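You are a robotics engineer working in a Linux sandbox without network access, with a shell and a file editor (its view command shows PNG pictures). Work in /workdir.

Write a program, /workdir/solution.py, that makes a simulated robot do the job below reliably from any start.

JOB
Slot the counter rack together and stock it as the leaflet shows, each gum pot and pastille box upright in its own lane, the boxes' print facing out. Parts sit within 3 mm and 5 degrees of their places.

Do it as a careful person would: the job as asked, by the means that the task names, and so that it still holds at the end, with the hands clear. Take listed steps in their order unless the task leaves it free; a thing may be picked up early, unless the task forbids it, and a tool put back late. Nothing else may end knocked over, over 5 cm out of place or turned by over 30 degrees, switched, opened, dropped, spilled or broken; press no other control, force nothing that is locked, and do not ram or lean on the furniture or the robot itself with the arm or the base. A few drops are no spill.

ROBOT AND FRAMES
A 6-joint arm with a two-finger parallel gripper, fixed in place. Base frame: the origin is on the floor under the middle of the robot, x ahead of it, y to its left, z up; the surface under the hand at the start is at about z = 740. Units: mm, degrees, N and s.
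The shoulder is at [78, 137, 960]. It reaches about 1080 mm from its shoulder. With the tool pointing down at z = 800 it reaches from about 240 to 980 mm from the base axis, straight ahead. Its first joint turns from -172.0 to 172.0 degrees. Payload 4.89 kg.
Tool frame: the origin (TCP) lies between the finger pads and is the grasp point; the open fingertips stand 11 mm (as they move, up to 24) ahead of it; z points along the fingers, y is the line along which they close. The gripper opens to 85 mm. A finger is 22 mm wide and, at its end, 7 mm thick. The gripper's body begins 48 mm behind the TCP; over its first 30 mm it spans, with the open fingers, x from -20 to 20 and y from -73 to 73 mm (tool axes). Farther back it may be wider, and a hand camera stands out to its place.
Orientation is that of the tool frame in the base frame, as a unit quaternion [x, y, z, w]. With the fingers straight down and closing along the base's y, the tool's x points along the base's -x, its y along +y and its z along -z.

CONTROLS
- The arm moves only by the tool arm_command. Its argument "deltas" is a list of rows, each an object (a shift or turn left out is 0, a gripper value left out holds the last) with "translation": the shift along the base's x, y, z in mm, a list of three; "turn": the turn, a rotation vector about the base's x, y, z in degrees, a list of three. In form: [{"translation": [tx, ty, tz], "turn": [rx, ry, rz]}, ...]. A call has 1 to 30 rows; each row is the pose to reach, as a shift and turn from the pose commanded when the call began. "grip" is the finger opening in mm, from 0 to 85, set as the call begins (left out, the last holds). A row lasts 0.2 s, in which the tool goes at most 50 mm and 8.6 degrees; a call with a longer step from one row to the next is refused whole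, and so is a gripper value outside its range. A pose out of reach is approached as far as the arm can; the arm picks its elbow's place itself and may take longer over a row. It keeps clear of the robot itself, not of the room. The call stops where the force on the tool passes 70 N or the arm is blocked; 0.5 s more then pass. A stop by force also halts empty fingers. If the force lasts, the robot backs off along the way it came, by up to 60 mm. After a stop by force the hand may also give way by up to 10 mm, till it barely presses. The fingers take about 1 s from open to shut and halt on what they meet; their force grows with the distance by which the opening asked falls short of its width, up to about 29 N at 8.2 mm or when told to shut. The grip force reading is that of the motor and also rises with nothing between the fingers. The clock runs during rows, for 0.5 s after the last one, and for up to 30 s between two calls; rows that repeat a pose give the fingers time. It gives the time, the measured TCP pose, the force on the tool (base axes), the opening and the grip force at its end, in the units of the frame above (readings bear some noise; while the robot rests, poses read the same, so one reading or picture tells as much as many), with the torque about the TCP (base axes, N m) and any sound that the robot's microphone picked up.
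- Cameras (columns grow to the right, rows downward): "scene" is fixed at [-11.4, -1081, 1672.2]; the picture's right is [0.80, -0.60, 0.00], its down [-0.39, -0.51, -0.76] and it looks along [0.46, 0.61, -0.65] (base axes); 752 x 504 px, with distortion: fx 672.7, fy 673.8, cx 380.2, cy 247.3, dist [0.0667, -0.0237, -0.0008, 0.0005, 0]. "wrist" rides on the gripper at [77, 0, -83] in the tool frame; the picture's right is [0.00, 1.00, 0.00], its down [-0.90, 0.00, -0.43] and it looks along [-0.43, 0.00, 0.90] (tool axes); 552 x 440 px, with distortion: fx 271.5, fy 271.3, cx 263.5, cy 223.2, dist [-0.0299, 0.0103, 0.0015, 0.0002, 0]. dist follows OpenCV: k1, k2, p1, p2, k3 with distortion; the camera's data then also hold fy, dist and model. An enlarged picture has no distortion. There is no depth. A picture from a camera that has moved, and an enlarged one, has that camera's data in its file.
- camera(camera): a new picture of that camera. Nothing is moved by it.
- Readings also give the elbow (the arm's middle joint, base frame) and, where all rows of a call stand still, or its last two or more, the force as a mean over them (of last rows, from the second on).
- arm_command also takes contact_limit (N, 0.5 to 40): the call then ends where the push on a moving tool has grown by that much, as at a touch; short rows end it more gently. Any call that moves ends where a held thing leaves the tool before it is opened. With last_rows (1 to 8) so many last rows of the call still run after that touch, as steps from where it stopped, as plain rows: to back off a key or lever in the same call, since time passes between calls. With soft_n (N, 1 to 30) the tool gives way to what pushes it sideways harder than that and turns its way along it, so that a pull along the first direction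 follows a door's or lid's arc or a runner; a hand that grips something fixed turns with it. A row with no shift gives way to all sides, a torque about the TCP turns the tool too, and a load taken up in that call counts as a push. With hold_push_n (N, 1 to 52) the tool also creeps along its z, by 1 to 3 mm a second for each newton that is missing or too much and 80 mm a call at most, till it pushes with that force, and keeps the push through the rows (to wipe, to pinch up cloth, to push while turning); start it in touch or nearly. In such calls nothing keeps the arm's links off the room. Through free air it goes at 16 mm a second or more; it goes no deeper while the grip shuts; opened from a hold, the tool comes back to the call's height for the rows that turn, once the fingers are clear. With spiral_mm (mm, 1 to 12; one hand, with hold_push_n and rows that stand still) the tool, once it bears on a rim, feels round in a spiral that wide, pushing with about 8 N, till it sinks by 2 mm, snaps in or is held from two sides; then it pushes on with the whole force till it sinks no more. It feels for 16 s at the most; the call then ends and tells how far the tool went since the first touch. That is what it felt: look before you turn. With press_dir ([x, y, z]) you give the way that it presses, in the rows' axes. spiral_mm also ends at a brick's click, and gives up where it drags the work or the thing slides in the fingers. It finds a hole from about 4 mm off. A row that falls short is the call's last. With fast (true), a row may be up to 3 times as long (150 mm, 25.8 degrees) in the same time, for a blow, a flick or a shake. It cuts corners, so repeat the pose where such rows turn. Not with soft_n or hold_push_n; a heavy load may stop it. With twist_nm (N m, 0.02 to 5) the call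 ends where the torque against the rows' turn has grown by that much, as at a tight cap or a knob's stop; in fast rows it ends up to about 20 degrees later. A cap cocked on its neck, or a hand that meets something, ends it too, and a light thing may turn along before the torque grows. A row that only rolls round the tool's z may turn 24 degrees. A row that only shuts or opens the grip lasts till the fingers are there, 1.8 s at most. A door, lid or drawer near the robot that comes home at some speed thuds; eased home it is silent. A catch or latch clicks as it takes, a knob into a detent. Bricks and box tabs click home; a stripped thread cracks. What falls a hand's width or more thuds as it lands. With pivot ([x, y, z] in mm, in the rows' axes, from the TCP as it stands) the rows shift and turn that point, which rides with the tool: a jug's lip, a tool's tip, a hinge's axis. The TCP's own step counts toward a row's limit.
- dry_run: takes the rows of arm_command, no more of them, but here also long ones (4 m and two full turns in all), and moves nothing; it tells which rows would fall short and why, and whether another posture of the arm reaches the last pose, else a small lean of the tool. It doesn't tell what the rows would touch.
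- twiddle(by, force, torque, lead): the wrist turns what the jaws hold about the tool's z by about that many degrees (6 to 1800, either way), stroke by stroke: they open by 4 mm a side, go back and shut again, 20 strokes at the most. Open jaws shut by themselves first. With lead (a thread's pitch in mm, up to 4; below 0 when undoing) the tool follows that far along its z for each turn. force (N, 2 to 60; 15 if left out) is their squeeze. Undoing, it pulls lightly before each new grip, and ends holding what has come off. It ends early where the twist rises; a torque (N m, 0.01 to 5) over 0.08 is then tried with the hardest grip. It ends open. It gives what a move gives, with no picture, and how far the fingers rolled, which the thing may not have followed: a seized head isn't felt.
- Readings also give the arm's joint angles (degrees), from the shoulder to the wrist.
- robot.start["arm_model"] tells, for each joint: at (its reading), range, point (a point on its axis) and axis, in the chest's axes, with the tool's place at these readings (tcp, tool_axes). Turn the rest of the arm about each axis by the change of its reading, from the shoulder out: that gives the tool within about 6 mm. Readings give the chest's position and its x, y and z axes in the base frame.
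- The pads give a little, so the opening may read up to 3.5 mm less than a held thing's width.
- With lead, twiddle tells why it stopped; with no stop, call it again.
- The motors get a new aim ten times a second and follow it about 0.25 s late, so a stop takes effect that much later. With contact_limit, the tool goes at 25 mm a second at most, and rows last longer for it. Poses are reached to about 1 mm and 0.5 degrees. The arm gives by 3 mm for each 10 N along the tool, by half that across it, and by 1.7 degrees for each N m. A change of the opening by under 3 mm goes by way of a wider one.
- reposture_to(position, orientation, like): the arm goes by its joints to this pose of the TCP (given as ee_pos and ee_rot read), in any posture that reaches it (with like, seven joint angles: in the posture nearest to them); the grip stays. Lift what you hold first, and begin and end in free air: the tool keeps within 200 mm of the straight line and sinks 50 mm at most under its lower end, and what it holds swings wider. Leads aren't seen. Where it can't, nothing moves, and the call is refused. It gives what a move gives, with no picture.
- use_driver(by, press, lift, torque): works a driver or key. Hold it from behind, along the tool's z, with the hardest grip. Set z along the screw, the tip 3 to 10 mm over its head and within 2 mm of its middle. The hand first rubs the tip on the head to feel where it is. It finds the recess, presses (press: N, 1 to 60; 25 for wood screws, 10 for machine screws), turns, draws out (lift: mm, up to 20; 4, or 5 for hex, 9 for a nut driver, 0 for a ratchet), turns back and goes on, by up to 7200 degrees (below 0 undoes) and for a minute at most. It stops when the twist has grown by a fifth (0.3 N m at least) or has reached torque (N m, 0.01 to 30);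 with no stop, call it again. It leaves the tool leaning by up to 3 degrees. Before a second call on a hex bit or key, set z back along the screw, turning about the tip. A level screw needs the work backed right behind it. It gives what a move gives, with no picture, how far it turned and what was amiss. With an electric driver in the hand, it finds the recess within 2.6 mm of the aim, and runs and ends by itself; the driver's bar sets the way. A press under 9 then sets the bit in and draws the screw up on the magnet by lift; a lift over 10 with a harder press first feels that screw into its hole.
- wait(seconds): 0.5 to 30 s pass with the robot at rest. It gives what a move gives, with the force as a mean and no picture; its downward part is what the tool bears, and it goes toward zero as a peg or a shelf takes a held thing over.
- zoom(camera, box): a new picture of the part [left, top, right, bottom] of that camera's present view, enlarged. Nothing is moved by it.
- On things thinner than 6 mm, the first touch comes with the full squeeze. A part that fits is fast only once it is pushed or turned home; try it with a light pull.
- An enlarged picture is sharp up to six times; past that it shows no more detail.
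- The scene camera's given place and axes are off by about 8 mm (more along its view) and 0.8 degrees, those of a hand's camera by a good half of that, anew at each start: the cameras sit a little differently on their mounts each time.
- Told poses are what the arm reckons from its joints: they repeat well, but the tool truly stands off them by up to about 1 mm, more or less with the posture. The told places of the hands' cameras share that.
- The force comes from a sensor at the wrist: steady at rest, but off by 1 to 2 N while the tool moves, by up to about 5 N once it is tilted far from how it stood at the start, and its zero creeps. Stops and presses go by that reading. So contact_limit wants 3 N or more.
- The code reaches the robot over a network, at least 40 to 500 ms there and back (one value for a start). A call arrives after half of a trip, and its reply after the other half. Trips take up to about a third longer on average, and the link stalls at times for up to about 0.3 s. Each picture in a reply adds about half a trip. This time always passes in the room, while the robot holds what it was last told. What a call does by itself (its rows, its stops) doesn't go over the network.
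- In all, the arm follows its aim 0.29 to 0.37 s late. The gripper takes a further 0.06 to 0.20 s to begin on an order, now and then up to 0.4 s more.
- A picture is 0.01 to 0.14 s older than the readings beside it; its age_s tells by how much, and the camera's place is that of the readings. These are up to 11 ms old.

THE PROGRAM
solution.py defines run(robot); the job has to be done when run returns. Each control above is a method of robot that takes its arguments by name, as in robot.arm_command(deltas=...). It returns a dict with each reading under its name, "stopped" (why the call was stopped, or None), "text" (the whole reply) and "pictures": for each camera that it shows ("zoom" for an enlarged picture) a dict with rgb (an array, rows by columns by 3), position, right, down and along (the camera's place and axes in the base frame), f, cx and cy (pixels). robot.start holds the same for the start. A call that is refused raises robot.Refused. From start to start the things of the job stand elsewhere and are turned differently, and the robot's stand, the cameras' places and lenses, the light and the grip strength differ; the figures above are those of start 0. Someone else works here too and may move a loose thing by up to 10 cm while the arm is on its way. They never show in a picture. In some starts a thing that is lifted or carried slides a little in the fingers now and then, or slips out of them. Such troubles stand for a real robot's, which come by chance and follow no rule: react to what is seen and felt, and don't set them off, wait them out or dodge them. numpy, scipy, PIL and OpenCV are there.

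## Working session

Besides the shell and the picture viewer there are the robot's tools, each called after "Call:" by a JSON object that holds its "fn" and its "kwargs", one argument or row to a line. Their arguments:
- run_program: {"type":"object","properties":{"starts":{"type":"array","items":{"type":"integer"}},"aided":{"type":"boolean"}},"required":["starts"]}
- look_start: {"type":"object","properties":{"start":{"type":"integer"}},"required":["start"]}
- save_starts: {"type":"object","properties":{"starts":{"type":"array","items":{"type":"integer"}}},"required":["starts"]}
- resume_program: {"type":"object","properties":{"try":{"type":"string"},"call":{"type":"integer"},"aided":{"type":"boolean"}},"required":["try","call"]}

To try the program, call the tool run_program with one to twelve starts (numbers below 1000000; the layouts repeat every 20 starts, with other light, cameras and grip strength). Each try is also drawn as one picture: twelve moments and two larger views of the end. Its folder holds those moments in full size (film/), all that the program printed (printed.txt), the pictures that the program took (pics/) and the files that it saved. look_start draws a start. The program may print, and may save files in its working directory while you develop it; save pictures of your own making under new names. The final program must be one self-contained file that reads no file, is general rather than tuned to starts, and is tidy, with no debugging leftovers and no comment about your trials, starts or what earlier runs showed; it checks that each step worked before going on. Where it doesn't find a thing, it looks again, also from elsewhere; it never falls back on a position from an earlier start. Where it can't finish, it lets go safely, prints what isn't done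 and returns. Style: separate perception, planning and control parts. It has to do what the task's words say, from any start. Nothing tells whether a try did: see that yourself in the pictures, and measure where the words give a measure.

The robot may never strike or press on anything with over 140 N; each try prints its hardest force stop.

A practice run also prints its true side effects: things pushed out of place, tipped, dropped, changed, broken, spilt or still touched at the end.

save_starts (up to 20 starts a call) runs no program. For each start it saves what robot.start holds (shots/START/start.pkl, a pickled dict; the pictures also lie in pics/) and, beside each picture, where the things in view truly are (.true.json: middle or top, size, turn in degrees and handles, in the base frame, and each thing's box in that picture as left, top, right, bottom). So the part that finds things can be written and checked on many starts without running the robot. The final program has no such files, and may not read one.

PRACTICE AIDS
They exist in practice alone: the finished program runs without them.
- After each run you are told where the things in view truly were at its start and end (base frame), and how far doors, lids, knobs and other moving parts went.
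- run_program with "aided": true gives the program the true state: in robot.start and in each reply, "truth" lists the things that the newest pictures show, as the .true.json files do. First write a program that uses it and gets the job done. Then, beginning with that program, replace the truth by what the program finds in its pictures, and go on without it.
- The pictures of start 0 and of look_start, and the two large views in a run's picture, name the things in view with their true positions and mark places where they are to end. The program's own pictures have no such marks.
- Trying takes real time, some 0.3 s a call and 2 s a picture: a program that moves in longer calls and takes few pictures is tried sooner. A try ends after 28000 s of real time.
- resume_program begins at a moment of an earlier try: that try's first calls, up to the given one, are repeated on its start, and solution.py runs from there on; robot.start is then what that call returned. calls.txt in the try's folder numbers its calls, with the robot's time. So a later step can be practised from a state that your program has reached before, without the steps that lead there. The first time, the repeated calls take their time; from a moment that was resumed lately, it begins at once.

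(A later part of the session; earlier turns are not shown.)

```bash
cd /workdir && cat src/c_see.py
```

```text
# ================================================================ perception

HUES = {"brown": (15, 5.5), "orange": (23.5, 5), "wood": (32, 6), "yellow": (45, 9), "green": (116, 25),
        "teal": (181, 20), "blue": (221, 14), "purple": (267, 20), "pink": (332, 13), "red": (358, 9)}


def likeness(rgb, colour):
    """How well white-balanced pixels (the table is 1, 1, 1) match a colour, from 0 to 1."""
    hue, saturation, value = cv2.split(cv2.cvtColor(np.float32(rgb), cv2.COLOR_RGB2HSV))
    if colour == "white":
        return np.clip((0.32 - saturation) / 0.12, 0, 1) * np.clip((value - 0.6) / 0.5, 0, 1)
    middle, width = HUES[colour]
    palest = 0.15 if colour == "wood" else 0.25
    return (np.exp(-np.square(np.square(wrap(hue - middle) / width))) * np.clip((saturation - palest) / 0.15, 0, 1)
            * np.clip((value - 0.12) / 0.1, 0, 1))


def camera_pose(picture):
    pose = shift(*picture["position"])
    pose[:3, :3] = Rotation.from_matrix(np.c_[picture["right"], picture["down"], picture["along"]]).as_matrix()
    return pose


def table_colour(picture):
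    pixels = picture["rgb"].reshape(-1, 3).astype(np.float32)
    pixels = pixels[(pixels.max(1) > 70) & (pixels.max(1) < 250)]
    saturation = 1 - pixels.min(1) / pixels.max(1)
    return np.median(pixels[saturation < max(0.25, np.percentile(saturation, 40))], axis=0)


class View:
    """A white-balanced picture without distortion, and the camera that took it."""

    def __init__(self, picture, white, correction, hand=()):
        self.f, self.middle = picture["f"], np.array([picture["cx"], picture["cy"]])
        rgb = np.ascontiguousarray(picture["rgb"])
        if "dist" in picture:
            lens = np.array([[self.f, 0, picture["cx"]], [0, self.f, picture["cy"]], [0, 0, 1]])
            rgb = cv2.undistort(rgb, lens, np.array(picture["dist"], float))
        self.rgb = np.float32(rgb / white)
        self.size = np.array(rgb.shape[1::-1])
        self.told = camera_pose(picture)
        self.pose = self.told @ correction
        self.hand = np.reshape(hand, (-1, 3, 3))
        self.masks = {}

    @property
    def eye(self):
        return self.pose[:3, 3]

    def mask(self, colour):
        if colour not in self.masks:
            self.masks[colour] = likeness(cv2.GaussianBlur(self.rgb, (0, 0), 0.8), colour)
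        return self.masks[colour]

    def project(self, points):
        local = apply(inverse(self.pose), points)
        return local[..., :2] / np.maximum(local[..., 2:], 1.0) * self.f + self.middle

    def on_level(self, pixel, z):
        ray = self.pose[:3, :3] @ np.r_[(pixel - self.middle) / self.f, 1]
        return self.eye + ray * (z - self.eye[2]) / min(ray[2], -1e-3)

    def scale(self, point):
        """Pixels per mm at a point."""
        return self.f / max(apply(inverse(self.pose), point)[2], 30.0)

    def shows(self, points, triangles=()):
        """Which points lie in the picture and are hidden neither by the triangles nor by the hand."""
        pixels = self.project(points)
        shown = np.all((pixels > 4) & (pixels < self.size - 5), axis=1)
        corners = np.concatenate([np.reshape(triangles, (-1, 3, 3)), self.hand]) - self.eye
        corners = corners[np.abs(np.linalg.det(corners)) > 1.0]
        if len(corners) and shown.any():
            weights = np.linalg.inv(corners.transpose(0, 2, 1)) @ (points[shown] - self.eye).T
            shown[shown] = ~((weights.min(1) >= 0) & (weights.sum(1) > 1.006)).any(0)
        return shown

    def paint(self, canvas, triangles, value, corner=(0, 0)):
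        for triangle in np.int32(np.clip(self.project(triangles) - corner, -4000, 4000) * 8):
            cv2.fillConvexPoly(canvas, triangle, value, shift=3)
        return canvas

    def blank(self):
        return np.zeros(self.size[::-1], np.uint8)


def triangles_of(things):
    return np.concatenate([np.empty((0, 3, 3))] + [apply(t.pose, t.shape.triangles) for t in things])


class Edges:
    """The edges of a thing that a view should show, and the search for them across their direction."""

    STEP = 0.5

    def __init__(self, view, members, pose, others):
        self.view = view
        hiding = np.concatenate([triangles_of(others)] + [apply(pose @ at, t.shape.triangles) for t, at in members])
        eye, up = apply(inverse(pose), view.eye), pose[2, :3]
        rows, colours, expected = [], [], []
        for thing, at in members:
            shape = thing.shape
            points = apply(at, shape.points)
            tangents, first, second = (v @ at[:3, :3].T for v in (shape.tangents, shape.first, shape.second))
            sight = unit(eye - points)
            facing = np.array([(first * sight).sum(1), (second * sight).sum(1)])
            crease = facing.min(0) > 0
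            swap = np.where(crease, second @ up > first @ up, facing[1] > facing[0])[:, None]
            face, beyond = np.where(swap, second, first), np.where(swap, first, second)
            usable = ((face * sight).sum(1) > 0.1) & (~crease | ((face - beyond) @ up > 0.4))
            expected += list(np.where((thing.colour == "white") & (face @ up < 0.5), 0.2, 1.0)[usable])
            outward = beyond - (face * beyond).sum(1, keepdims=True) * face
            rows.append(np.stack([points, tangents, unit(outward)], 1)[usable])
            colours += [thing.colour] * usable.sum()
        rows = np.concatenate(rows)
        shown = view.shows(apply(pose, rows[:, 0]), hiding)
        self.points, self.tangents, self.outward = rows[shown].transpose(1, 0, 2)
        self.colours, self.expected = np.array(colours)[shown], np.array(expected)[shown]
        rounding = 0.6 if members[0][0].kind in ("box", "pot") else 0.35
        self.grain = max(1.0, rounding * view.scale(apply(pose, members[0][0].shape.middle)))

    def scan(self, pose, frame, reach):
        """Edge strength by offset in pixels, and how each offset changes as the thing moves in a frame."""
        view, points = self.view, apply(pose, self.points)
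        pixels = view.project(points)
        along = unit(view.project(apply(pose, self.points + 0.1 * self.tangents)) - pixels)
        across = along[:, ::-1] * [1, -1]
        across *= np.sign(((view.project(apply(pose, self.points + 0.1 * self.outward)) - pixels) * across)
                          .sum(1, keepdims=True))
        offsets = np.arange(-int(reach) - 4, int(reach) + 4.1, self.STEP)
        spots = np.float32(pixels[:, None] + offsets[:, None] * across[:, None])
        lines = np.mean([cv2.remap(view.rgb, spots + np.float32(k * along[:, None]), None, cv2.INTER_LINEAR,
                                   borderMode=cv2.BORDER_REPLICATE) for k in (-1.5, -0.5, 0.5, 1.5)], axis=0)
        smooth = gaussian_filter1d(lines, 1.6, axis=1)
        change = gaussian_filter1d(lines, 1.6, axis=1, order=1) / self.STEP
        alike = np.zeros(lines.shape[:2])
        for colour in set(self.colours):
            alike[self.colours == colour] = likeness(smooth[self.colours == colour], colour)
        darker = change.sum(2) < 0
        gate = np.minimum(2 * np.roll(alike, 4, 1), 1) * np.where(darker, 1, np.clip(2 - 2.5 * np.roll(alike, -4, 1), 0, 1))
        gate[:, :4] = gate[:, -4:] = 0

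        local = apply(inverse(view.pose), points)
        pull = np.c_[across, -(across * local[:, :2]).sum(1) / local[:, 2]] * (view.f / local[:, 2:])
        pull = pull @ view.pose[:3, :3].T @ frame[:3, :3]
        slopes = np.c_[pull, np.radians(np.cross(apply(inverse(frame), points), pull))]
        return offsets, np.linalg.norm(change, axis=2), gate, slopes

    def support(self, pose, frame, moves, cell):
        """How much edge each of many small moves would lay the points on; the moves lie a cell apart."""
        slopes = self.scan(pose, frame, 1)[3]
        wanted = np.float32(moves) @ np.float32(slopes.T)
        offsets, contrast, gate, _ = self.scan(pose, frame, min(np.abs(wanted).max() + 2, 80))
        blur = max((np.abs(slopes) * cell).max() * 0.6, 0.3) / self.STEP
        strength = gaussian_filter1d(np.tanh(contrast / 0.08) * gate, blur, axis=1)
        strength[:, [0, -1]] = 0
        index = np.clip(wanted / self.STEP + len(offsets) / 2, 0, len(offsets) - 1).astype(np.int16)
        return strength[np.arange(len(slopes)), index].sum(1)

    def nearest(self, pose, frame, reach):
        """For each edge point the offset of the likeliest edge, whether there is one, and the slopes."""
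        offsets, contrast, gate, slopes = self.scan(pose, frame, reach)
        before, after = np.roll(contrast, 1, 1), np.roll(contrast, -1, 1)
        merit = ((contrast >= before) & (contrast > after) & (contrast * gate > 0.012) & (np.abs(offsets) <= reach)) \
            * np.sqrt(contrast) * gate * np.exp(-np.square(offsets / reach))
        at = np.arange(len(merit)), merit.argmax(1)
        bend = np.minimum(before[at] - 2 * contrast[at] + after[at], -1e-6)
        exact = offsets[at[1]] + self.STEP * np.clip((before[at] - after[at]) / bend / 2, -1, 1)
        return exact, (merit[at] > 0) * np.tanh(contrast[at] / 0.04), slopes


@dataclass
class Fit:
    pose: np.ndarray
    edges: float = 0.0
    cover: float = 0.0

    @property
    def score(self):
        return self.edges * self.cover

    @property
    def good(self):
        return self.edges > 0.45 and self.cover > 0.35


def fit(views, thing, pose, spread, others=(), frame=None):
    """Fits a thing's edges to some views. The spread is the doubt in shift and turn, in the frame's axes."""
    members, spread = thing.members(), np.array(spread, float)
    frame = pose if frame is None else frame

    def moved(six):
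        return frame @ nudge(six) @ inverse(frame) @ pose, frame @ shift(*six[:3])

    move = np.zeros(6)
    for share in (2.0, 0.6):
        outlines = [e for e in (Edges(view, members, moved(move)[0], others) for view in views) if len(e.points) >= 12]
        if not outlines:
            return Fit(pose)
        leverage = np.abs(np.concatenate([e.scan(*moved(move), 1)[3] for e in outlines])).max(0) * spread * share
        counts = np.clip(np.ceil(leverage / 1.2), 1, 10) * (np.argsort(np.argsort(-leverage)) < 3)
        cell = spread * share / np.maximum(counts, 1) * (counts > 0)
        moves = np.stack(np.meshgrid(*[np.arange(-n, n + 1) for n in counts]), -1).reshape(-1, 6) * cell
        support = sum(e.support(*moved(move), moves, cell) for e in outlines)
        move += moves[np.argmax(support * (1 - 0.004 * np.square(moves / spread / share).sum(1)))]
    for reach in (4, 3, 2.5, 2, 2, 2):
        stiffness, pull, matched = np.diag(spread ** -2), -move / spread ** 2, []
        for edges in outlines:
            offsets, found, slopes = edges.nearest(*moved(move), reach * edges.grain)
            weights = found / (1 + np.square(3 * offsets / reach / edges.grain)) / (0.7 * edges.grain) ** 2
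            stiffness += slopes.T * weights @ slopes
            pull += slopes.T @ (weights * offsets)
            matched.append((found > 0) & (np.abs(offsets) < 1.3 * edges.grain))
        move += np.linalg.solve(stiffness, pull)
    matched, expected = np.concatenate(matched), np.concatenate([e.expected for e in outlines])
    pose = moved(move)[0]
    right, shown = np.sum([colour_cover(view, members, pose, others) for view in views], axis=0)
    return Fit(pose, matched.sum() / np.maximum(matched, expected).sum(), right / shown)


def colour_cover(view, members, pose, others):
    """The visible surface that has the right colour, and all the visible surface."""
    placed = [apply(pose @ at, thing.shape.triangles) for thing, at in members]
    hiding = np.concatenate([triangles_of(others)] + placed)
    random, right, shown = np.random.default_rng(0), 0.0, 1e-6
    for (thing, _), triangles in zip(members, placed):
        normals = np.cross(triangles[:, 1] - triangles[:, 0], triangles[:, 2] - triangles[:, 0])
        areas = np.abs((normals * unit(triangles[:, 0] - view.eye)).sum(1))
        chosen = triangles[random.choice(len(areas), 400, p=areas / areas.sum())]
        points = (chosen * random.dirichlet([1, 1, 1], 400)[:, :, None]).sum(1)
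        columns, rows = np.int32(view.project(points[view.shows(points, hiding)]) + 0.5).T
        weight = areas.sum() * (0.1 if thing.colour == "white" else 1)
        right += weight * np.minimum(2 * view.mask(thing.colour)[rows, columns], 1).sum()
        shown += weight * np.clip((view.rgb[rows, columns].max(1) - 0.12) / 0.1, 0.2, 1).sum()
    return right, shown


def outline_matches(view, thing, rests):
    """Poses, best first, at which a thing's outline matches patches of its colours."""
    members = thing.members()
    corners = np.concatenate([apply(at, t.shape.vertices) for t, at in members])
    radius = np.linalg.norm(np.ptp(corners, axis=0)) / 2
    level = apply(rests[0], corners)[:, 2].mean()
    unseen = view.paint(view.blank(), view.hand, 1) > 0
    colours = sorted({t.colour for t, _ in members} - {"white"}) or ["white"]
    keys = [c for c in colours if c != "wood"] or colours

    def around(seed):
        half = int(min(1.5 * radius * view.scale(seed), 450)) + 4
        shrink = max(1, half // 45)
        half -= half % shrink
        pixel = np.int32(view.project(seed))

        def small(image):
            return cv2.resize(np.float32(image), None, fx=1 / shrink, fy=1 / shrink, interpolation=cv2.INTER_AREA)

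        window = np.float32([[1, 0, 2 * half - pixel[0]], [0, 1, 2 * half - pixel[1]]])
        masks = [small(cv2.warpAffine(np.where(unseen, 0.3, view.mask(c)), window, (4 * half, 4 * half), borderValue=0.3))
                 for c in colours]
        for rest in rests:
            pose = shift(*(seed - apply(rest, corners).mean(0))[:2]) @ rest
            canvas = np.zeros((2 * half, 2 * half), np.uint8)
            order = [members[0]] + sorted(members[1:], key=lambda m: -np.linalg.norm((pose @ m[1])[:3, 3] - view.eye))
            for part, at in order:
                number = colours.index(part.colour) + 1 if part.colour in colours else 0
                view.paint(canvas, apply(pose @ at, part.shape.triangles), number, pixel - half)
            scores = 0
            for number, mask in enumerate(masks, 1):
                inside = small(canvas == number)
                band = cv2.dilate(inside, np.ones((9, 9))) - inside
                template = inside / (inside.sum() + 1) - band / (band.sum() + 1)
                scores = scores + cv2.matchTemplate(mask, template, cv2.TM_CCORR) / len(masks)
            _, score, _, spot = cv2.minMaxLoc(scores)
            found = view.on_level(view.project(seed) + np.array(spot) * shrink - half, level)
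            yield score, shift(*(found - seed)) @ pose

    patches = np.uint8((np.max([view.mask(c) for c in keys], axis=0) > 0.5) & ~unseen)
    bridge = 2 * int(0.2 * radius * view.scale(view.on_level(view.size / 2, level))) + 1
    count, labels = cv2.connectedComponents(cv2.dilate(cv2.medianBlur(patches, 3), np.ones((bridge, bridge))))
    seeds = []
    for label in range(1, count):
        pixels = np.argwhere((labels == label) & (patches > 0))[:, ::-1]
        seed = view.on_level(pixels.mean(0), level)
        share = len(pixels) / (radius * view.scale(seed)) ** 2
        if share > 0.04 and np.hypot(*seed[:2]) < 1400:
            seeds.append((share, seed))

    matches = []
    for _, seed in sorted(seeds, key=lambda s: -s[0])[:5]:
        score, pose = max(around(seed), key=lambda m: m[0])
        if score > 0.2:
            matches += around(np.r_[apply(pose, corners).mean(0)[:2], level])
    return sorted(matches, key=lambda m: -m[0])


def standing_poses(kind):
    turns = {"pot": [0], "box": range(0, 180, 12)}.get(kind, range(0, 360, 10))
    return [shift(z=TABLE_Z) @ turn(z=yaw) for yaw in turns]


def search(view, thing, rests, others=(), doubt=1.0):
    """Finds a thing anywhere in a view, resting on the table in one of the given ways."""
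    matches = outline_matches(view, thing, rests)
    tried, best, best_score = [], Fit(thing.pose), 0.0
    for score, pose in matches:
        if score < max(0.35, 0.7 * matches[0][0]) or len(tried) == 4:
            break
        if any(np.all(np.less(gap_between(pose, other), (25, 15))) for other in tried):
            continue
        tried.append(pose)
        frame = shift(*apply(pose, thing.shape.middle)) @ turn(z=yaw_of(pose))
        found = fit([view], thing, pose, (3, 3, 0.5 * doubt, 0.1 * doubt, 0.1 * doubt, 4), others, frame)
        if found.score * score > best_score:
            best, best_score = found, found.score * score
    return best


def mount_correction(sightings):
    """Where the hand camera sits off its told place, from (view, seen pose) pairs of the rack's base.

    Gives the correction, the pose of the base and the largest disagreement in standard deviations.
    """
    marks = np.array([(x, y, z) for x in (-100, 0, 100)
                      for y, z in ((-65, LOW_TIER), (-15, LOW_TIER), (5, HIGH_TIER), (65, HIGH_TIER))])
    pixels = [view.project(apply(pose, marks)) for view, pose in sightings]
    jitter = np.array([0.25, 0.25, 0.25, 0.05, 0.05, 0.05])
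    guess = levelled(sightings[0][1])

    def residuals(x):
        base = guess @ nudge(x[6:12])
        result = [x[:3] / 5, x[3:6] / 0.5, [base[2, 3] - TABLE_Z], x[9:11] / 0.1, x[12:]]
        for (view, _), seen, error in zip(sightings, pixels, x[12:].reshape(-1, 6)):
            local = apply(inverse(view.told @ nudge(x[:6]) @ nudge(error * jitter)) @ base, marks)
            result.append((local[:, :2] / local[:, 2:] * view.f + view.middle - seen).ravel() / 0.2)
        return np.concatenate(result)

    x = least_squares(residuals, np.zeros(12 + 6 * len(sightings))).x
    return nudge(x[:6]), levelled(guess @ nudge(x[6:12])), np.abs(x[12:]).max()


def scene_correction(view, sightings):
    """Where the scene camera sits off its told place, from (seen, true) pairs of points."""
    seen, true = np.array(sightings).transpose(1, 0, 2)

    def residuals(x):
        local = apply(inverse(view.told @ nudge(x)), true)
        misses = local[:, :2] / local[:, 2:] * view.f + view.middle - view.project(seen)
        return np.r_[x[:3] / 20, x[3:] / 1.5, misses.ravel() / 0.5]

    rough = least_squares(residuals, np.zeros(6), loss="soft_l1").x
    return nudge(least_squares(residuals, rough, loss="cauchy", f_scale=2).x)
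```

```bash
cd /workdir && cat src/d_kin.py src/d_plan.py
```

```text
# ================================================================ planning

DOWN = turn(y=180)


class Kinematics:
    """Reach and wrist angle of the arm, in the posture that it has at the start."""

    ROLL_LIMIT = 166.0

    def __init__(self, start):
        model = start["arm_model"]
        points, axes = np.array(model["point"]), np.array(model["axis"])
        across = axes[1]

        def span(a, b):
            return np.linalg.norm(np.cross(points[b] - points[a], across))

        self.shoulder = points[0] + start["chest position"]
        self.length = span(1, 3) + span(3, 4)
        self.sideways = (points[5] - points[0]) @ across
        self.wrist = abs((points[6] - points[5]) @ axes[5])
        self.hand = (np.array(model["tcp"]) - points[5]) @ axes[6]

    def wrist_joints(self, pose):
        """The middles of the three wrist housings, from the hand to the forearm."""
        first = pose[:3, 3] - self.hand * pose[:3, 2]
        x, y, _ = first - self.shoulder
        swing = np.arctan2(y, x) - np.arcsin(min(1.0, self.sideways / np.hypot(x, y)))
        left = np.array([-np.sin(swing), np.cos(swing), 0])
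        second = first - self.wrist * unit(np.cross(pose[:3, 2], left))
        return np.array([first, second, second - self.sideways * left])

    def solve(self, pose):
        """First joint's angle, last joint's angle, and the reach that is to spare."""
        first, second, third = self.wrist_joints(pose)
        link, stretch = second - first, np.linalg.norm(third - self.shoulder)
        roll = np.degrees(np.arctan2(np.cross(link, pose[:3, 0]) @ pose[:3, 2], link @ pose[:3, 0]))
        room = np.hypot(*(first - self.shoulder)[:2]) - 230
        return self.bearing(third), roll, min(self.length - stretch, stretch - 170, room)

    def reaches(self, pose, spare=8.0):
        _, roll, margin = self.solve(pose)
        return abs(roll) <= self.ROLL_LIMIT and margin >= spare

    def bearing(self, point):
        return np.degrees(np.arctan2(point[1] - self.shoulder[1], point[0] - self.shoulder[0]))

    def leaned(self, pose):
        """The pose with the fingers leaning outward as little as brings it within reach."""
        bearing = np.radians(self.bearing(pose[:3, 3]))
        for lean in range(0, 62, 2):
            result = turn(lean * np.sin(bearing), -lean * np.cos(bearing)) @ pose
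            result[:3, 3] = pose[:3, 3]
            if self.solve(result)[2] >= 8.0:
                return result
        return pose

    def line(self, start, goal, step, angle):
        """Poses from start to goal, turning the way round that the last joint allows."""
        def split(pose):
            axis = np.cross([0, 0, -1], pose[:3, 2])
            lean = unit(axis) * np.degrees(np.arctan2(np.linalg.norm(axis), -pose[2, 2]))
            return lean, yaw_of(turn(*-lean) @ pose @ DOWN)

        (lean0, yaw0), (lean1, yaw1) = split(start), split(goal)
        (swing0, roll0, _), (swing1, roll1, _) = self.solve(start), self.solve(goal)
        allowed = swing1 - swing0 - roll1 + roll0
        spin = allowed + wrap(yaw1 - yaw0 - allowed)
        way = goal[:3, 3] - start[:3, 3]
        count = int(max(np.linalg.norm(way) / step, (abs(spin) + np.linalg.norm(lean1 - lean0)) / angle))
        speeds = np.array([1 / 3, 2 / 3] + [1] * (count - 1) + [2 / 3, 1 / 3] if count else [1.0])
        return [shift(*(start[:3, 3] + s * way)) @ turn(*(lean0 + s * (lean1 - lean0))) @ turn(z=yaw0 + s * spin) @ DOWN
                for s in speeds.cumsum() / speeds.sum()]


UPRIGHTS = ("divider", "side panel")
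GRIP_WIDTHS = {"box": 46.0, "pot": 37.6}
SYMMETRIES = {"rail": (0, 180), "header": (0, 180), "box": (0, 180), "pot": range(0, 360, 10)}


def leaflet_steps():
    """Kind, colour and place in the rack of every part, in the leaflet's order."""
    across = turn(z=90)
    return ([("divider", "white", shift(x, 0, SLOT_FLOOR) @ across) for x in SLOT_XS[1:3]]
            + [("side panel", "teal", shift(x, 0, SLOT_FLOOR) @ across) for x in SLOT_XS[::3]]
            + [("rail", "yellow", shift(0, MIDDLE_NOTCH, HIGH_TIER)), ("rail", "yellow", shift(0, FRONT_NOTCH, LOW_TIER)),
               ("header", "teal", shift(0, BACK_NOTCH, HIGH_TIER))]
            + [("box", c, shift(x, 27.5, HIGH_TIER)) for c, x in (("purple", 65), ("red", 0), ("orange", -65))]
            + [("pot", c, shift(x, -27.8, LOW_TIER)) for c, x in (("blue", 65), ("green", 0), ("pink", -65))])


@dataclass
class Grasp:
    """The tool's pose in a thing's frame, the thing's width there, and how much the grasp is disliked."""
    tool: np.ndarray
    width: float
    cost: float = 0.0
    at_end: bool = False

    @property
    def opening(self):
        return self.width + 4.5

    @property
    def least(self):
        """The opening below which nothing is between the fingers."""
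        return max(self.width - 4.0, 2.5)

    @property
    def closing(self):
        """The opening to ask for: a gentle squeeze, except across the thickness of a plate."""
        return self.width - 5.0 if self.width > 6 else 0.0


def pinch(point, yaw, pitch, width, at_end=False):
    """The grasp that has a point of the thing between the pads, 9 mm from their ends."""
    tool = shift(*point) @ turn(z=yaw) @ turn(y=-pitch) @ DOWN @ shift(z=9 - fingertip(width))
    return Grasp(tool, width, abs(pitch) / 5, at_end)


def top_grasps(kind):
    width = GRIP_WIDTHS.get(kind, 5.0)
    if kind == "pot":
        return [pinch((0, 0, 61), 0, pitch, width) for pitch in (0, 10, 20, 25, 30, 35, 40, 50)]
    if kind == "box":
        return [pinch((0, -2, 69), yaw, pitch, width) for yaw in (90, -90) for pitch in (0, 10, -10, 20, -20, 30, 40)]
    point = {"divider": (1, 0, 50.5), "side panel": (8, 0, 48), "rail": (0, 0, 21.5), "header": (0, 0, 98)}[kind]
    return [pinch(point, yaw, pitch, width) for yaw in (0, 180) for pitch in (0, 10, 20, 30)]


def end_grasps():
    """Slanting grasps at the end of a rail, for where the header board leaves no room above it."""
    return [pinch((inset - 112, 0, 15), 0, pitch, 5.0, True) for inset, pitch in ((1, 30), (3, 35), (5, 40), (7, 45))]


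class Obstacles:
    """Distances from the hand and the wrist to the things on the table."""

    def __init__(self, things, kinematics):
        points = np.concatenate([[[0, 0, 0]]] + [apply(t.pose, t.shape.points) for t in things])
        self.points = points[np.unique(np.int32(points / 3), axis=0, return_index=True)[1]]
        self.kinematics = kinematics

    def distance(self, points):
        """The least level distance to any of the points."""
        return cKDTree(self.points[:, :2]).query(points[:, :2])[0].min()

    def clearance(self, tool, opening):
        """The least gap while the hand comes straight down to a pose."""
        blocks = np.array(finger_blocks(opening) + HOUSING_BLOCKS, float)
        middles, halves = blocks.mean(2), np.ptp(blocks, axis=2) / 2
        centres, extents = apply(tool, middles), halves @ np.abs(tool[:3, :3]).T
        gaps = [30.0, (centres - extents)[:, 2].min() - TABLE_Z + 3]
        for middle, half, centre, extent in zip(middles, halves, centres, extents):
            offsets = self.points - centre
            near = self.points[np.all(np.abs(offsets[:, :2]) < extent[:2] + 10, 1) & (offsets[:, 2] > -extent[2] - 10)]
            if len(near):
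                passing = near - np.arange(0, 130, 8)[:, None, None] * [0, 0, 1]
                gaps.append((np.abs(apply(inverse(tool), passing) - middle) - half).max(2).min())
        joints = self.kinematics.wrist_joints(tool)
        for centre in np.r_[joints, (joints[1:] + joints[:-1]) / 2]:
            gaps += [np.linalg.norm(self.points - centre, axis=1).min() - 70, centre[2] - 70 - TABLE_Z]
        return min(gaps)

    def cost(self, tool, opening):
        """How awkward it is to bring the hand down to a pose; infinite where it cannot be done."""
        kinematics = self.kinematics
        outward = tool[:2, 2] @ unit(tool[:2, 3] - kinematics.shoulder[:2])
        if outward < -0.2 or not (kinematics.reaches(tool) and kinematics.reaches(shift(z=45) @ tool)):
            return np.inf
        gap = self.clearance(tool, opening)
        return max(0.0, 6 - gap) ** 2 / 5 + abs(kinematics.solve(tool)[1]) / 150 if gap > 0.5 else np.inf


@dataclass
class Move:
    """One grasp that takes a thing to a place in a holder or, with no holder, on the table.

    The thing's poses at the source and at the place are each turned by one of its symmetries to suit the arm.
    """
    thing: Thing
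    grasp: Grasp
    source: np.ndarray
    holder: Thing
    place: np.ndarray
    cost: float = 0.0

    @property
    def target(self):
        return self.holder.pose @ self.place if self.holder else self.place


class Planner:
    """Works out the moves for the things as they stand now."""

    def __init__(self, things, kinematics):
        self.things, self.kinematics = things, kinematics
        self.base = next(t for t in things if t.kind == "base")
        self.stands = [t for t in things if t.kind.endswith("stand")]

    def obstacles(self, *without):
        return Obstacles([t for t in self.things if t not in without], self.kinematics)

    def next_move(self, thing, place):
        """The move that brings a thing to its place in the rack, or one that prepares for it; or None."""
        move = self.transfer(thing, top_grasps(thing.kind), [(self.base, self.base.pose @ place)])
        if not move and thing.kind in GRIP_WIDTHS:
            move = self.transfer(thing, top_grasps(thing.kind), self.table_places(thing))
        if not move and thing.kind == "rail":
            header = next(t for t in self.things if t.kind == "header")
            move = (self.transfer(thing, end_grasps(), self.grooves(thing, [thing.holder]))
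                    or self.transfer(header, top_grasps("header"),
                                     self.grooves(header, [s for s in self.stands if s is not thing.holder])))
        return move

    def transfer(self, thing, grasps, targets):
        """The best move to the first of the (holder, pose) targets that one grasp can serve, or None."""
        obstacles = self.obstacles(thing)

        def best_turn(pose, grasp):
            turned = [pose @ turn(z=angle) for angle in SYMMETRIES.get(thing.kind, (0,))]
            return min(((obstacles.cost(p @ grasp.tool, grasp.opening), p) for p in turned), key=lambda o: o[0])

        grasps, takes, best = sorted(grasps, key=lambda g: g.cost), {}, None
        for holder, target in targets:
            for number, grasp in enumerate(grasps):
                if best and best.cost <= grasp.cost:
                    break
                if number not in takes:
                    takes[number] = best_turn(thing.pose, grasp)
                take, source = takes[number]
                if take < np.inf:
                    put, turned = best_turn(target, grasp)
                    if grasp.cost + take + put < (best.cost if best else np.inf):
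                        place = inverse(holder.pose) @ turned if holder else turned
                        best = Move(thing, grasp, source, holder, place, grasp.cost + take + put)
            if best:
                break
        return best

    def grooves(self, plate, stands):
        """Places in the stands where a plate can stand and be gripped from above, roomiest first."""
        places = []
        for stand in stands:
            around = self.obstacles(plate, stand)
            count = round(2 * stand.shape.high[1] / GROOVE_PITCH)
            for y in (np.arange(count) - (count - 1) / 2) * GROOVE_PITCH:
                for x in (0, -20, 20):
                    pose = stand.pose @ shift(x, y, GROOVE_FLOOR)
                    room = around.distance(apply(pose, plate.shape.points))
                    if room > 8 and any(around.clearance(pose @ g.tool, g.opening) > 2
                                        for g in top_grasps(plate.kind) if not g.cost):
                        places.append((abs(x) - min(room, 50), stand, pose))
        return [place[1:] for place in sorted(places, key=lambda p: p[0])]

    def table_places(self, thing):
        """Empty places on the table among the things, best first."""
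        points = self.obstacles(thing).points[1:, :2]
        hull = cv2.convexHull(np.float32(np.r_[points, [thing.centre[:2]]]))
        spots = np.mgrid[-500:501:25, -700:701:25].reshape(2, -1).T + self.base.pose[:2, 3]
        room = cKDTree(points).query(spots)[0]
        reach = np.linalg.norm(spots - self.kinematics.shoulder[:2], axis=1)
        inside = np.array([cv2.pointPolygonTest(hull, tuple(spot), True) for spot in spots])
        dislike = np.linalg.norm(spots - thing.centre[:2], axis=1) - 4 * np.minimum(room, 130)
        usable = np.flatnonzero((inside > -30) & (room > 70) & (reach > 430) & (reach < 800))
        return [(None, shift(*spots[k], TABLE_Z) @ turn(z=yaw_of(self.base.pose)))
                for k in usable[np.argsort(dislike[usable])][:12]]
```

```bash
cd /workdir && cat src/e_arm.py src/f_bench.py
```

```text
# ================================================================ control

class Trouble(Exception):
    """A step did not work out as planned."""


class Dropped(Trouble):
    """The load has left the fingers."""


class Arm:
    """Moves the tool to absolute poses. Its pose is the measured one, its aim the one last commanded."""

    def __init__(self, robot):
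        self.robot = robot
        self.kinematics = Kinematics(robot.start)
        self.load, self.grasp = [], None
        self.read(robot.start)
        self.aim = self.pose

    def read(self, reading):
        self.reading = reading
        self.opening = reading["grip_width"]
        self.pose = shift(*reading["ee_pos"])
        self.pose[:3, :3] = Rotation.from_quat(reading["ee_rot"]).as_matrix()

    def follow(self, poses, **options):
        """Goes through the poses; tells whether the last one was reached with no stop."""
        for first in range(0, len(poses), 30):
            part = poses[first:first + 30]
            rows = [{"translation": (p[:3, 3] - self.aim[:3, 3]).tolist(),
                     "turn": as_six(p @ inverse(self.aim))[3:].tolist()} for p in part]
            self.read(self.robot.arm_command(deltas=rows, **options))
            distance, angle = gap_between(part[-1], self.pose)
            stop = self.reading["stopped"] or ""
            reached = not stop and distance < 9 and angle < 2
            if "row's line" in stop and angle < 2:
                way = unit(part[-1][:3, 3] - self.aim[:3, 3])
                self.aim = shift(*way * (way @ (self.pose - self.aim)[:3, 3])) @ self.aim
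            else:
                self.aim = part[-1] if reached else self.pose
            if self.load and ("left the tool" in stop or self.opening < self.grasp.least):
                raise Dropped(f"the {self.load[0].name} slipped out of the fingers")
            if not reached:
                return False
        return True

    def path(self, goals, step, angle):
        poses = [self.aim]
        for goal in goals:
            poses += self.kinematics.line(poses[-1], goal, step, angle)
        return poses[1:]

    def move(self, *goals, step=45.0, **options):
        """Goes through free air."""
        if not self.follow(self.path(goals, step, 8.0), **options):
            raise Trouble("the arm was stopped on its way")
        error = as_six(inverse(self.aim) @ self.pose)
        self.aim = self.aim @ nudge(error * (0.3 if np.linalg.norm(error) < 1.2 else 0.8))

    def feel(self, goal, force, step=5.0):
        """Goes slowly toward a pose; tells whether it met that much force before it got there."""
        return not self.follow(self.path([goal], step, 2.0), contact_limit=force)

    def press(self, goal):
        """Aims at a pose close by, whatever is in the way, and gives the force on the tool there."""
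        self.follow(self.path([goal], 4.0, 2.0) + [goal] * 4)
        return np.array(self.reading.get("mean force", self.reading["ft_force"]))

    def grip(self, opening):
        self.follow([self.aim], grip=float(np.clip(opening, 0, 85)))
        return self.opening


class Eyes:
    """Takes views with the two cameras."""

    def __init__(self, robot, arm):
        self.robot, self.arm = robot, arm
        self.first = robot.start["pictures"]
        self.white = {name: table_colour(self.first[name]) for name in ("scene", "wrist")}
        self.correction = {"scene": np.eye(4), "wrist": np.eye(4)}
        self.mounts = [inverse(arm.pose) @ camera_pose(self.first["wrist"])]
        self.mount = self.mounts[0]

    def average_mount(self):
        self.mount = self.mount @ nudge(np.mean([as_six(inverse(self.mount) @ m) for m in self.mounts], axis=0))

    def look(self, camera="wrist", points=None, margin=15):
        """A view enlarged to the points, or else a whole one."""
        lens = self.first[camera]
        size = np.array(lens["rgb"].shape[1::-1])
        box = np.r_[0, 0, size]
        if points is not None:
            pose = self.arm.pose @ self.mount if camera == "wrist" else camera_pose(lens)
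            local = apply(inverse(pose @ self.correction[camera]), points)
            pixels = local[:, :2] / np.maximum(local[:, 2:], 1) * lens["f"] + (lens["cx"], lens["cy"])
            margin = np.maximum(margin, (130 - np.ptp(pixels, axis=0)) / 2)
            low = np.clip(pixels.min(0) - margin, 0, size - 130)
            box = np.r_[low, np.clip(pixels.max(0) + margin, low + 130, size)]
        picture = self.robot.zoom(camera=camera, box=[int(v) for v in box])["pictures"]["zoom"]
        blocks = finger_blocks(self.arm.opening)
        if camera == "wrist":
            self.mounts.append(inverse(self.arm.pose) @ camera_pose(picture))
            self.arm.pose = camera_pose(picture) @ inverse(self.mount)
        else:
            blocks += HOUSING_BLOCKS
        hand = apply(self.arm.pose, joined(*[block(*b) for b in blocks])[0])
        return View(picture, self.white[camera], self.correction[camera], hand)


class Bench:
    """Keeps track of where everything is, and goes to look."""

    def __init__(self, arm, eyes):
        self.arm, self.eyes, self.kinematics = arm, eyes, arm.kinematics
        self.base = Thing("base", "brown")
        self.stands = [Thing("panel stand", "wood"), Thing("rail stand", "wood")]
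        grooves = ([("divider", "white", -0.5), ("divider", "white", 0.5),
                    ("side panel", "teal", -1.5), ("side panel", "teal", 1.5)],
                   [("rail", "yellow", 1), ("rail", "yellow", 0), ("header", "teal", -1)])
        for stand, plates in zip(self.stands, grooves):
            for kind, colour, groove in plates:
                Thing(kind, colour).hand_to(stand, shift(0, groove * GROOVE_PITCH, GROOVE_FLOOR))
        self.stock = [Thing(kind, colour) for kind, colour, _ in leaflet_steps() if kind in GRIP_WIDTHS]
        self.parts = [plate for stand in self.stands for plate in stand.load] + self.stock
        self.unseen = [self.base, *self.stands, *self.stock]

    def things(self, without=None):
        """All that has been seen, but for one thing and its load."""
        return [t for t in [self.base, *self.stands, *self.parts]
                if not {t, t.holder or t} & {without, *self.unseen}]

    def planner(self):
        return Planner(self.things(), self.kinematics)

    def lose(self, thing):
        if thing not in self.unseen:
            self.unseen.append(thing)

    def safe_height(self):
        """The height of the TCP at which the hand and its load pass over everything."""
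        tops = [apply(t.pose, t.shape.vertices)[:, 2].max() for t in self.things() if t not in self.arm.load]
        hanging = [self.arm.pose[2, 3] - apply(t.pose, t.shape.vertices)[:, 2].min() for t in self.arm.load]
        return max(tops + [TABLE_Z + (180 if self.unseen else 100)]) + max(hanging + [30]) + 25

    def travel(self, goal, **options):
        """Up, across and down to a pose in free air."""
        height = self.safe_height()
        if np.hypot(*(goal - self.arm.aim)[:2, 3]) < 15 and gap_between(goal, self.arm.aim)[1] < 10:
            height = 0
        vias = [self.kinematics.leaned(shift(z=height - pose[2, 3]) @ pose)
                for pose in (self.arm.aim, goal) if pose[2, 3] < height - 3]
        self.arm.move(*vias, goal, **options)

    def hover(self, pose, **options):
        """Goes to the safe height above a pose."""
        self.travel(self.kinematics.leaned(shift(z=max(self.safe_height() - pose[2, 3], 100)) @ pose), **options)

    def viewpoint(self, point, height=1030.0, yaw=0.0):
        """A pose from which the hand camera looks down on a point."""
        ahead = shift(point[0], point[1], height) @ turn(z=self.kinematics.bearing(point) - 12 + yaw)
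        for back in range(0, 500, 20):
            pose = ahead @ shift(20 - back) @ turn(y=-back / 10) @ DOWN
            if self.kinematics.reaches(pose, 25):
                break
        return pose

    def note(self, view, things, doubt=1.0):
        """Searches a view for things standing on the table; gives those that it shows."""
        shown = []
        for thing in things:
            found = search(view, thing, standing_poses(thing.kind), self.things(thing) if doubt == 1 else (), doubt)
            if found.good and view.shows(apply(found.pose, thing.shape.vertices)).mean() > 0.7:
                middle = thing.shape.middle
                centre = view.on_level(view.project(apply(found.pose, middle)), TABLE_Z + middle[2])
                thing.pose = shift(*centre) @ turn(z=yaw_of(found.pose)) @ shift(*-middle)
                shown.append(thing)
        self.unseen = [t for t in self.unseen if t not in shown]
        return shown

    def find(self, thing):
        """Looks where a thing was, through the scene camera, and all round; tells whether it was found."""
        def from_above():
            self.travel(self.viewpoint(thing.centre))
            return self.note(self.eyes.look(), [thing])

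        self.lose(thing)
        if thing.pose[2, 3] and from_above():
            return True
        middle = self.arm.pose[:3, 3] if self.base in self.unseen else self.base.centre
        for yaw in (0, -70, 70, -140, 140):
            if self.note(self.eyes.look("scene"), [thing], doubt=8) and from_above():
                return True
            self.travel(self.kinematics.leaned(self.viewpoint(middle, 1120, yaw) @ turn(y=-15)))
            if self.note(self.eyes.look(), [thing]) and from_above():
                return True
        self.lose(thing)
        return False

    def calibrate(self):
        """Finds how the hand camera sits on its mount, by seeing the base from four sides."""
        base, sightings = self.base, []
        above = shift(*base.centre[:2], 1000) @ turn(z=self.kinematics.bearing(base.centre) - 14)
        for side in (shift(-170, 0, -20) @ turn(y=-20), turn(z=120), turn(), turn(z=-120)):
            self.travel(self.kinematics.leaned(above @ side @ DOWN))
            view = self.eyes.look(points=apply(base.pose, base.shape.vertices), margin=20)
            rough = search(view, base, standing_poses("base"), self.things(base), doubt=8).pose
            sight = unit(rough[:3, 3] - view.eye)
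            found = max((fit([view], base, shift(*sight * far) @ rough, (1.5, 1.5, 2, 0.5, 0.5, 1), self.things(base))
                         for far in (-12, -8, -4, 0, 4, 8, 12)), key=lambda f: f.edges)
            found = fit([view], base, found.pose, (1, 1, 2, 0.5, 0.5, 0.5), self.things(base))
            if found.edges < 0.8:
                return False
            sightings.append((view, found.pose))
        correction, pose, disagreement = mount_correction(sightings)
        if disagreement > 3.5:
            return False
        self.eyes.correction["wrist"], base.pose = correction, pose
        self.eyes.average_mount()
        return True

    def survey(self):
        """Finds everything, first roughly through the scene camera and then with the calibrated hand camera."""
        scene = View(self.eyes.first["scene"], self.eyes.white["scene"], np.eye(4))
        rough = {thing: thing.centre for thing in self.note(scene, self.unseen, doubt=8)}
        if not any(self.find(self.base) and self.calibrate() for _ in range(4)):
            raise Trouble("the rack's base was not found")
        waiting = [*self.stands, *self.stock]
        while waiting:
            thing = min(waiting, key=lambda t: (t in self.unseen, np.linalg.norm(t.centre - self.arm.pose[:3, 3])))
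            shown = []
            if thing not in self.unseen:
                self.travel(self.viewpoint(thing.centre, 1080))
                shown = self.note(self.eyes.look(), waiting)
            if thing not in shown:
                self.find(thing)
            waiting = [t for t in waiting if t is not thing and t not in shown]
        if rough:
            self.eyes.correction["scene"] = scene_correction(scene, [(seen, t.centre) for t, seen in rough.items()])

    def follow(self, view, thing):
        """The best fit of a free-standing thing near where it was."""
        pose, others = levelled(thing.pose), self.things(thing)
        frame = shift(*thing.centre)
        if thing in self.parts:
            return fit([view], thing, pose, (2.5, 2.5, 0.01, 0.01, 0.01, 4), others, frame)
        close = fit([view], thing, pose, (0.6, 0.6, 0.1, 0.05, 0.05, 0.2), others, frame)
        if close.edges > 0.85:
            return close
        wide = fit([view], thing, pose, (2.5, 2.5, 0.1, 0.05, 0.05, 1), others, frame)
        return wide if wide.edges > close.edges + 0.08 else close

    def refine(self, view, thing):
        found = self.follow(view, thing)
        if not found.good:
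            self.lose(thing)
            raise Trouble(f"the {thing.name} is not where it was")
        thing.pose = found.pose

    def refresh(self):
        """Checks the things below the hand, and finds those that were moved; tells whether there were any."""
        view, moved = self.eyes.look(), []
        for thing in [t for t in self.things() if not t.holder]:
            if view.shows(apply(thing.pose, thing.shape.points[::5]), triangles_of(self.things(thing))).mean() < 0.7:
                continue
            here = self.follow(view, thing)
            gone = here.cover < 0.3 or gap_between(here.pose, thing.pose)[0] > 5
            if not gone and here.edges < 0.6:
                there = search(view, thing, standing_poses(thing.kind), self.things(thing))
                gone = there.good and there.score > here.score and gap_between(there.pose, here.pose)[0] > 4
            if gone:
                moved.append(thing)
        for thing in moved:
            self.lose(thing)
        for thing in moved:
            self.find(thing)
        return bool(moved)

    def both_views(self, holder, near, far):
        """Views of a holder by the hand camera, which updates its pose, and by the scene camera, lined up on it."""
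        wrist, scene = self.eyes.look(points=near), self.eyes.look("scene", far, 5)
        found = self.follow(wrist, holder)
        if found.good:
            holder.pose = found.pose
        found = fit([scene], holder, holder.pose, (1.2, 1.2, 0.05, 0.02, 0.02, 0.02), self.things(holder))
        scene.pose = holder.pose @ inverse(found.pose) @ scene.pose
        return [wrist, scene] if found.good else [wrist]

    def misplaced(self, parts):
        """Those of the parts in the rack that, seen from two sides, do not sit in their places."""
        for x in (-60, 60):
            if parts:
                self.travel(self.viewpoint(apply(self.base.pose, (x, -70, 0)), 1010), grip=85.0)
                views = self.both_views(self.base, self.base.corners, self.base.corners)
                parts = [part for part in parts if not self.sits(views, part)]
        return parts

    def sits(self, views, part):
        spread = (2.5, 2.5, 0.05, 0.05, 0.05, 3) if part in self.stock else (0.05, 0.7, 3, 0.05, 0.7, 0.1)
        found = fit(views, part, part.pose, spread, self.things(part))
        distance, angle = gap_between(part.pose, found.pose)
        return found.edges > 0.35 and found.cover > 0.15 and distance < 3 and (angle < 4 or part.kind == "pot")
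```

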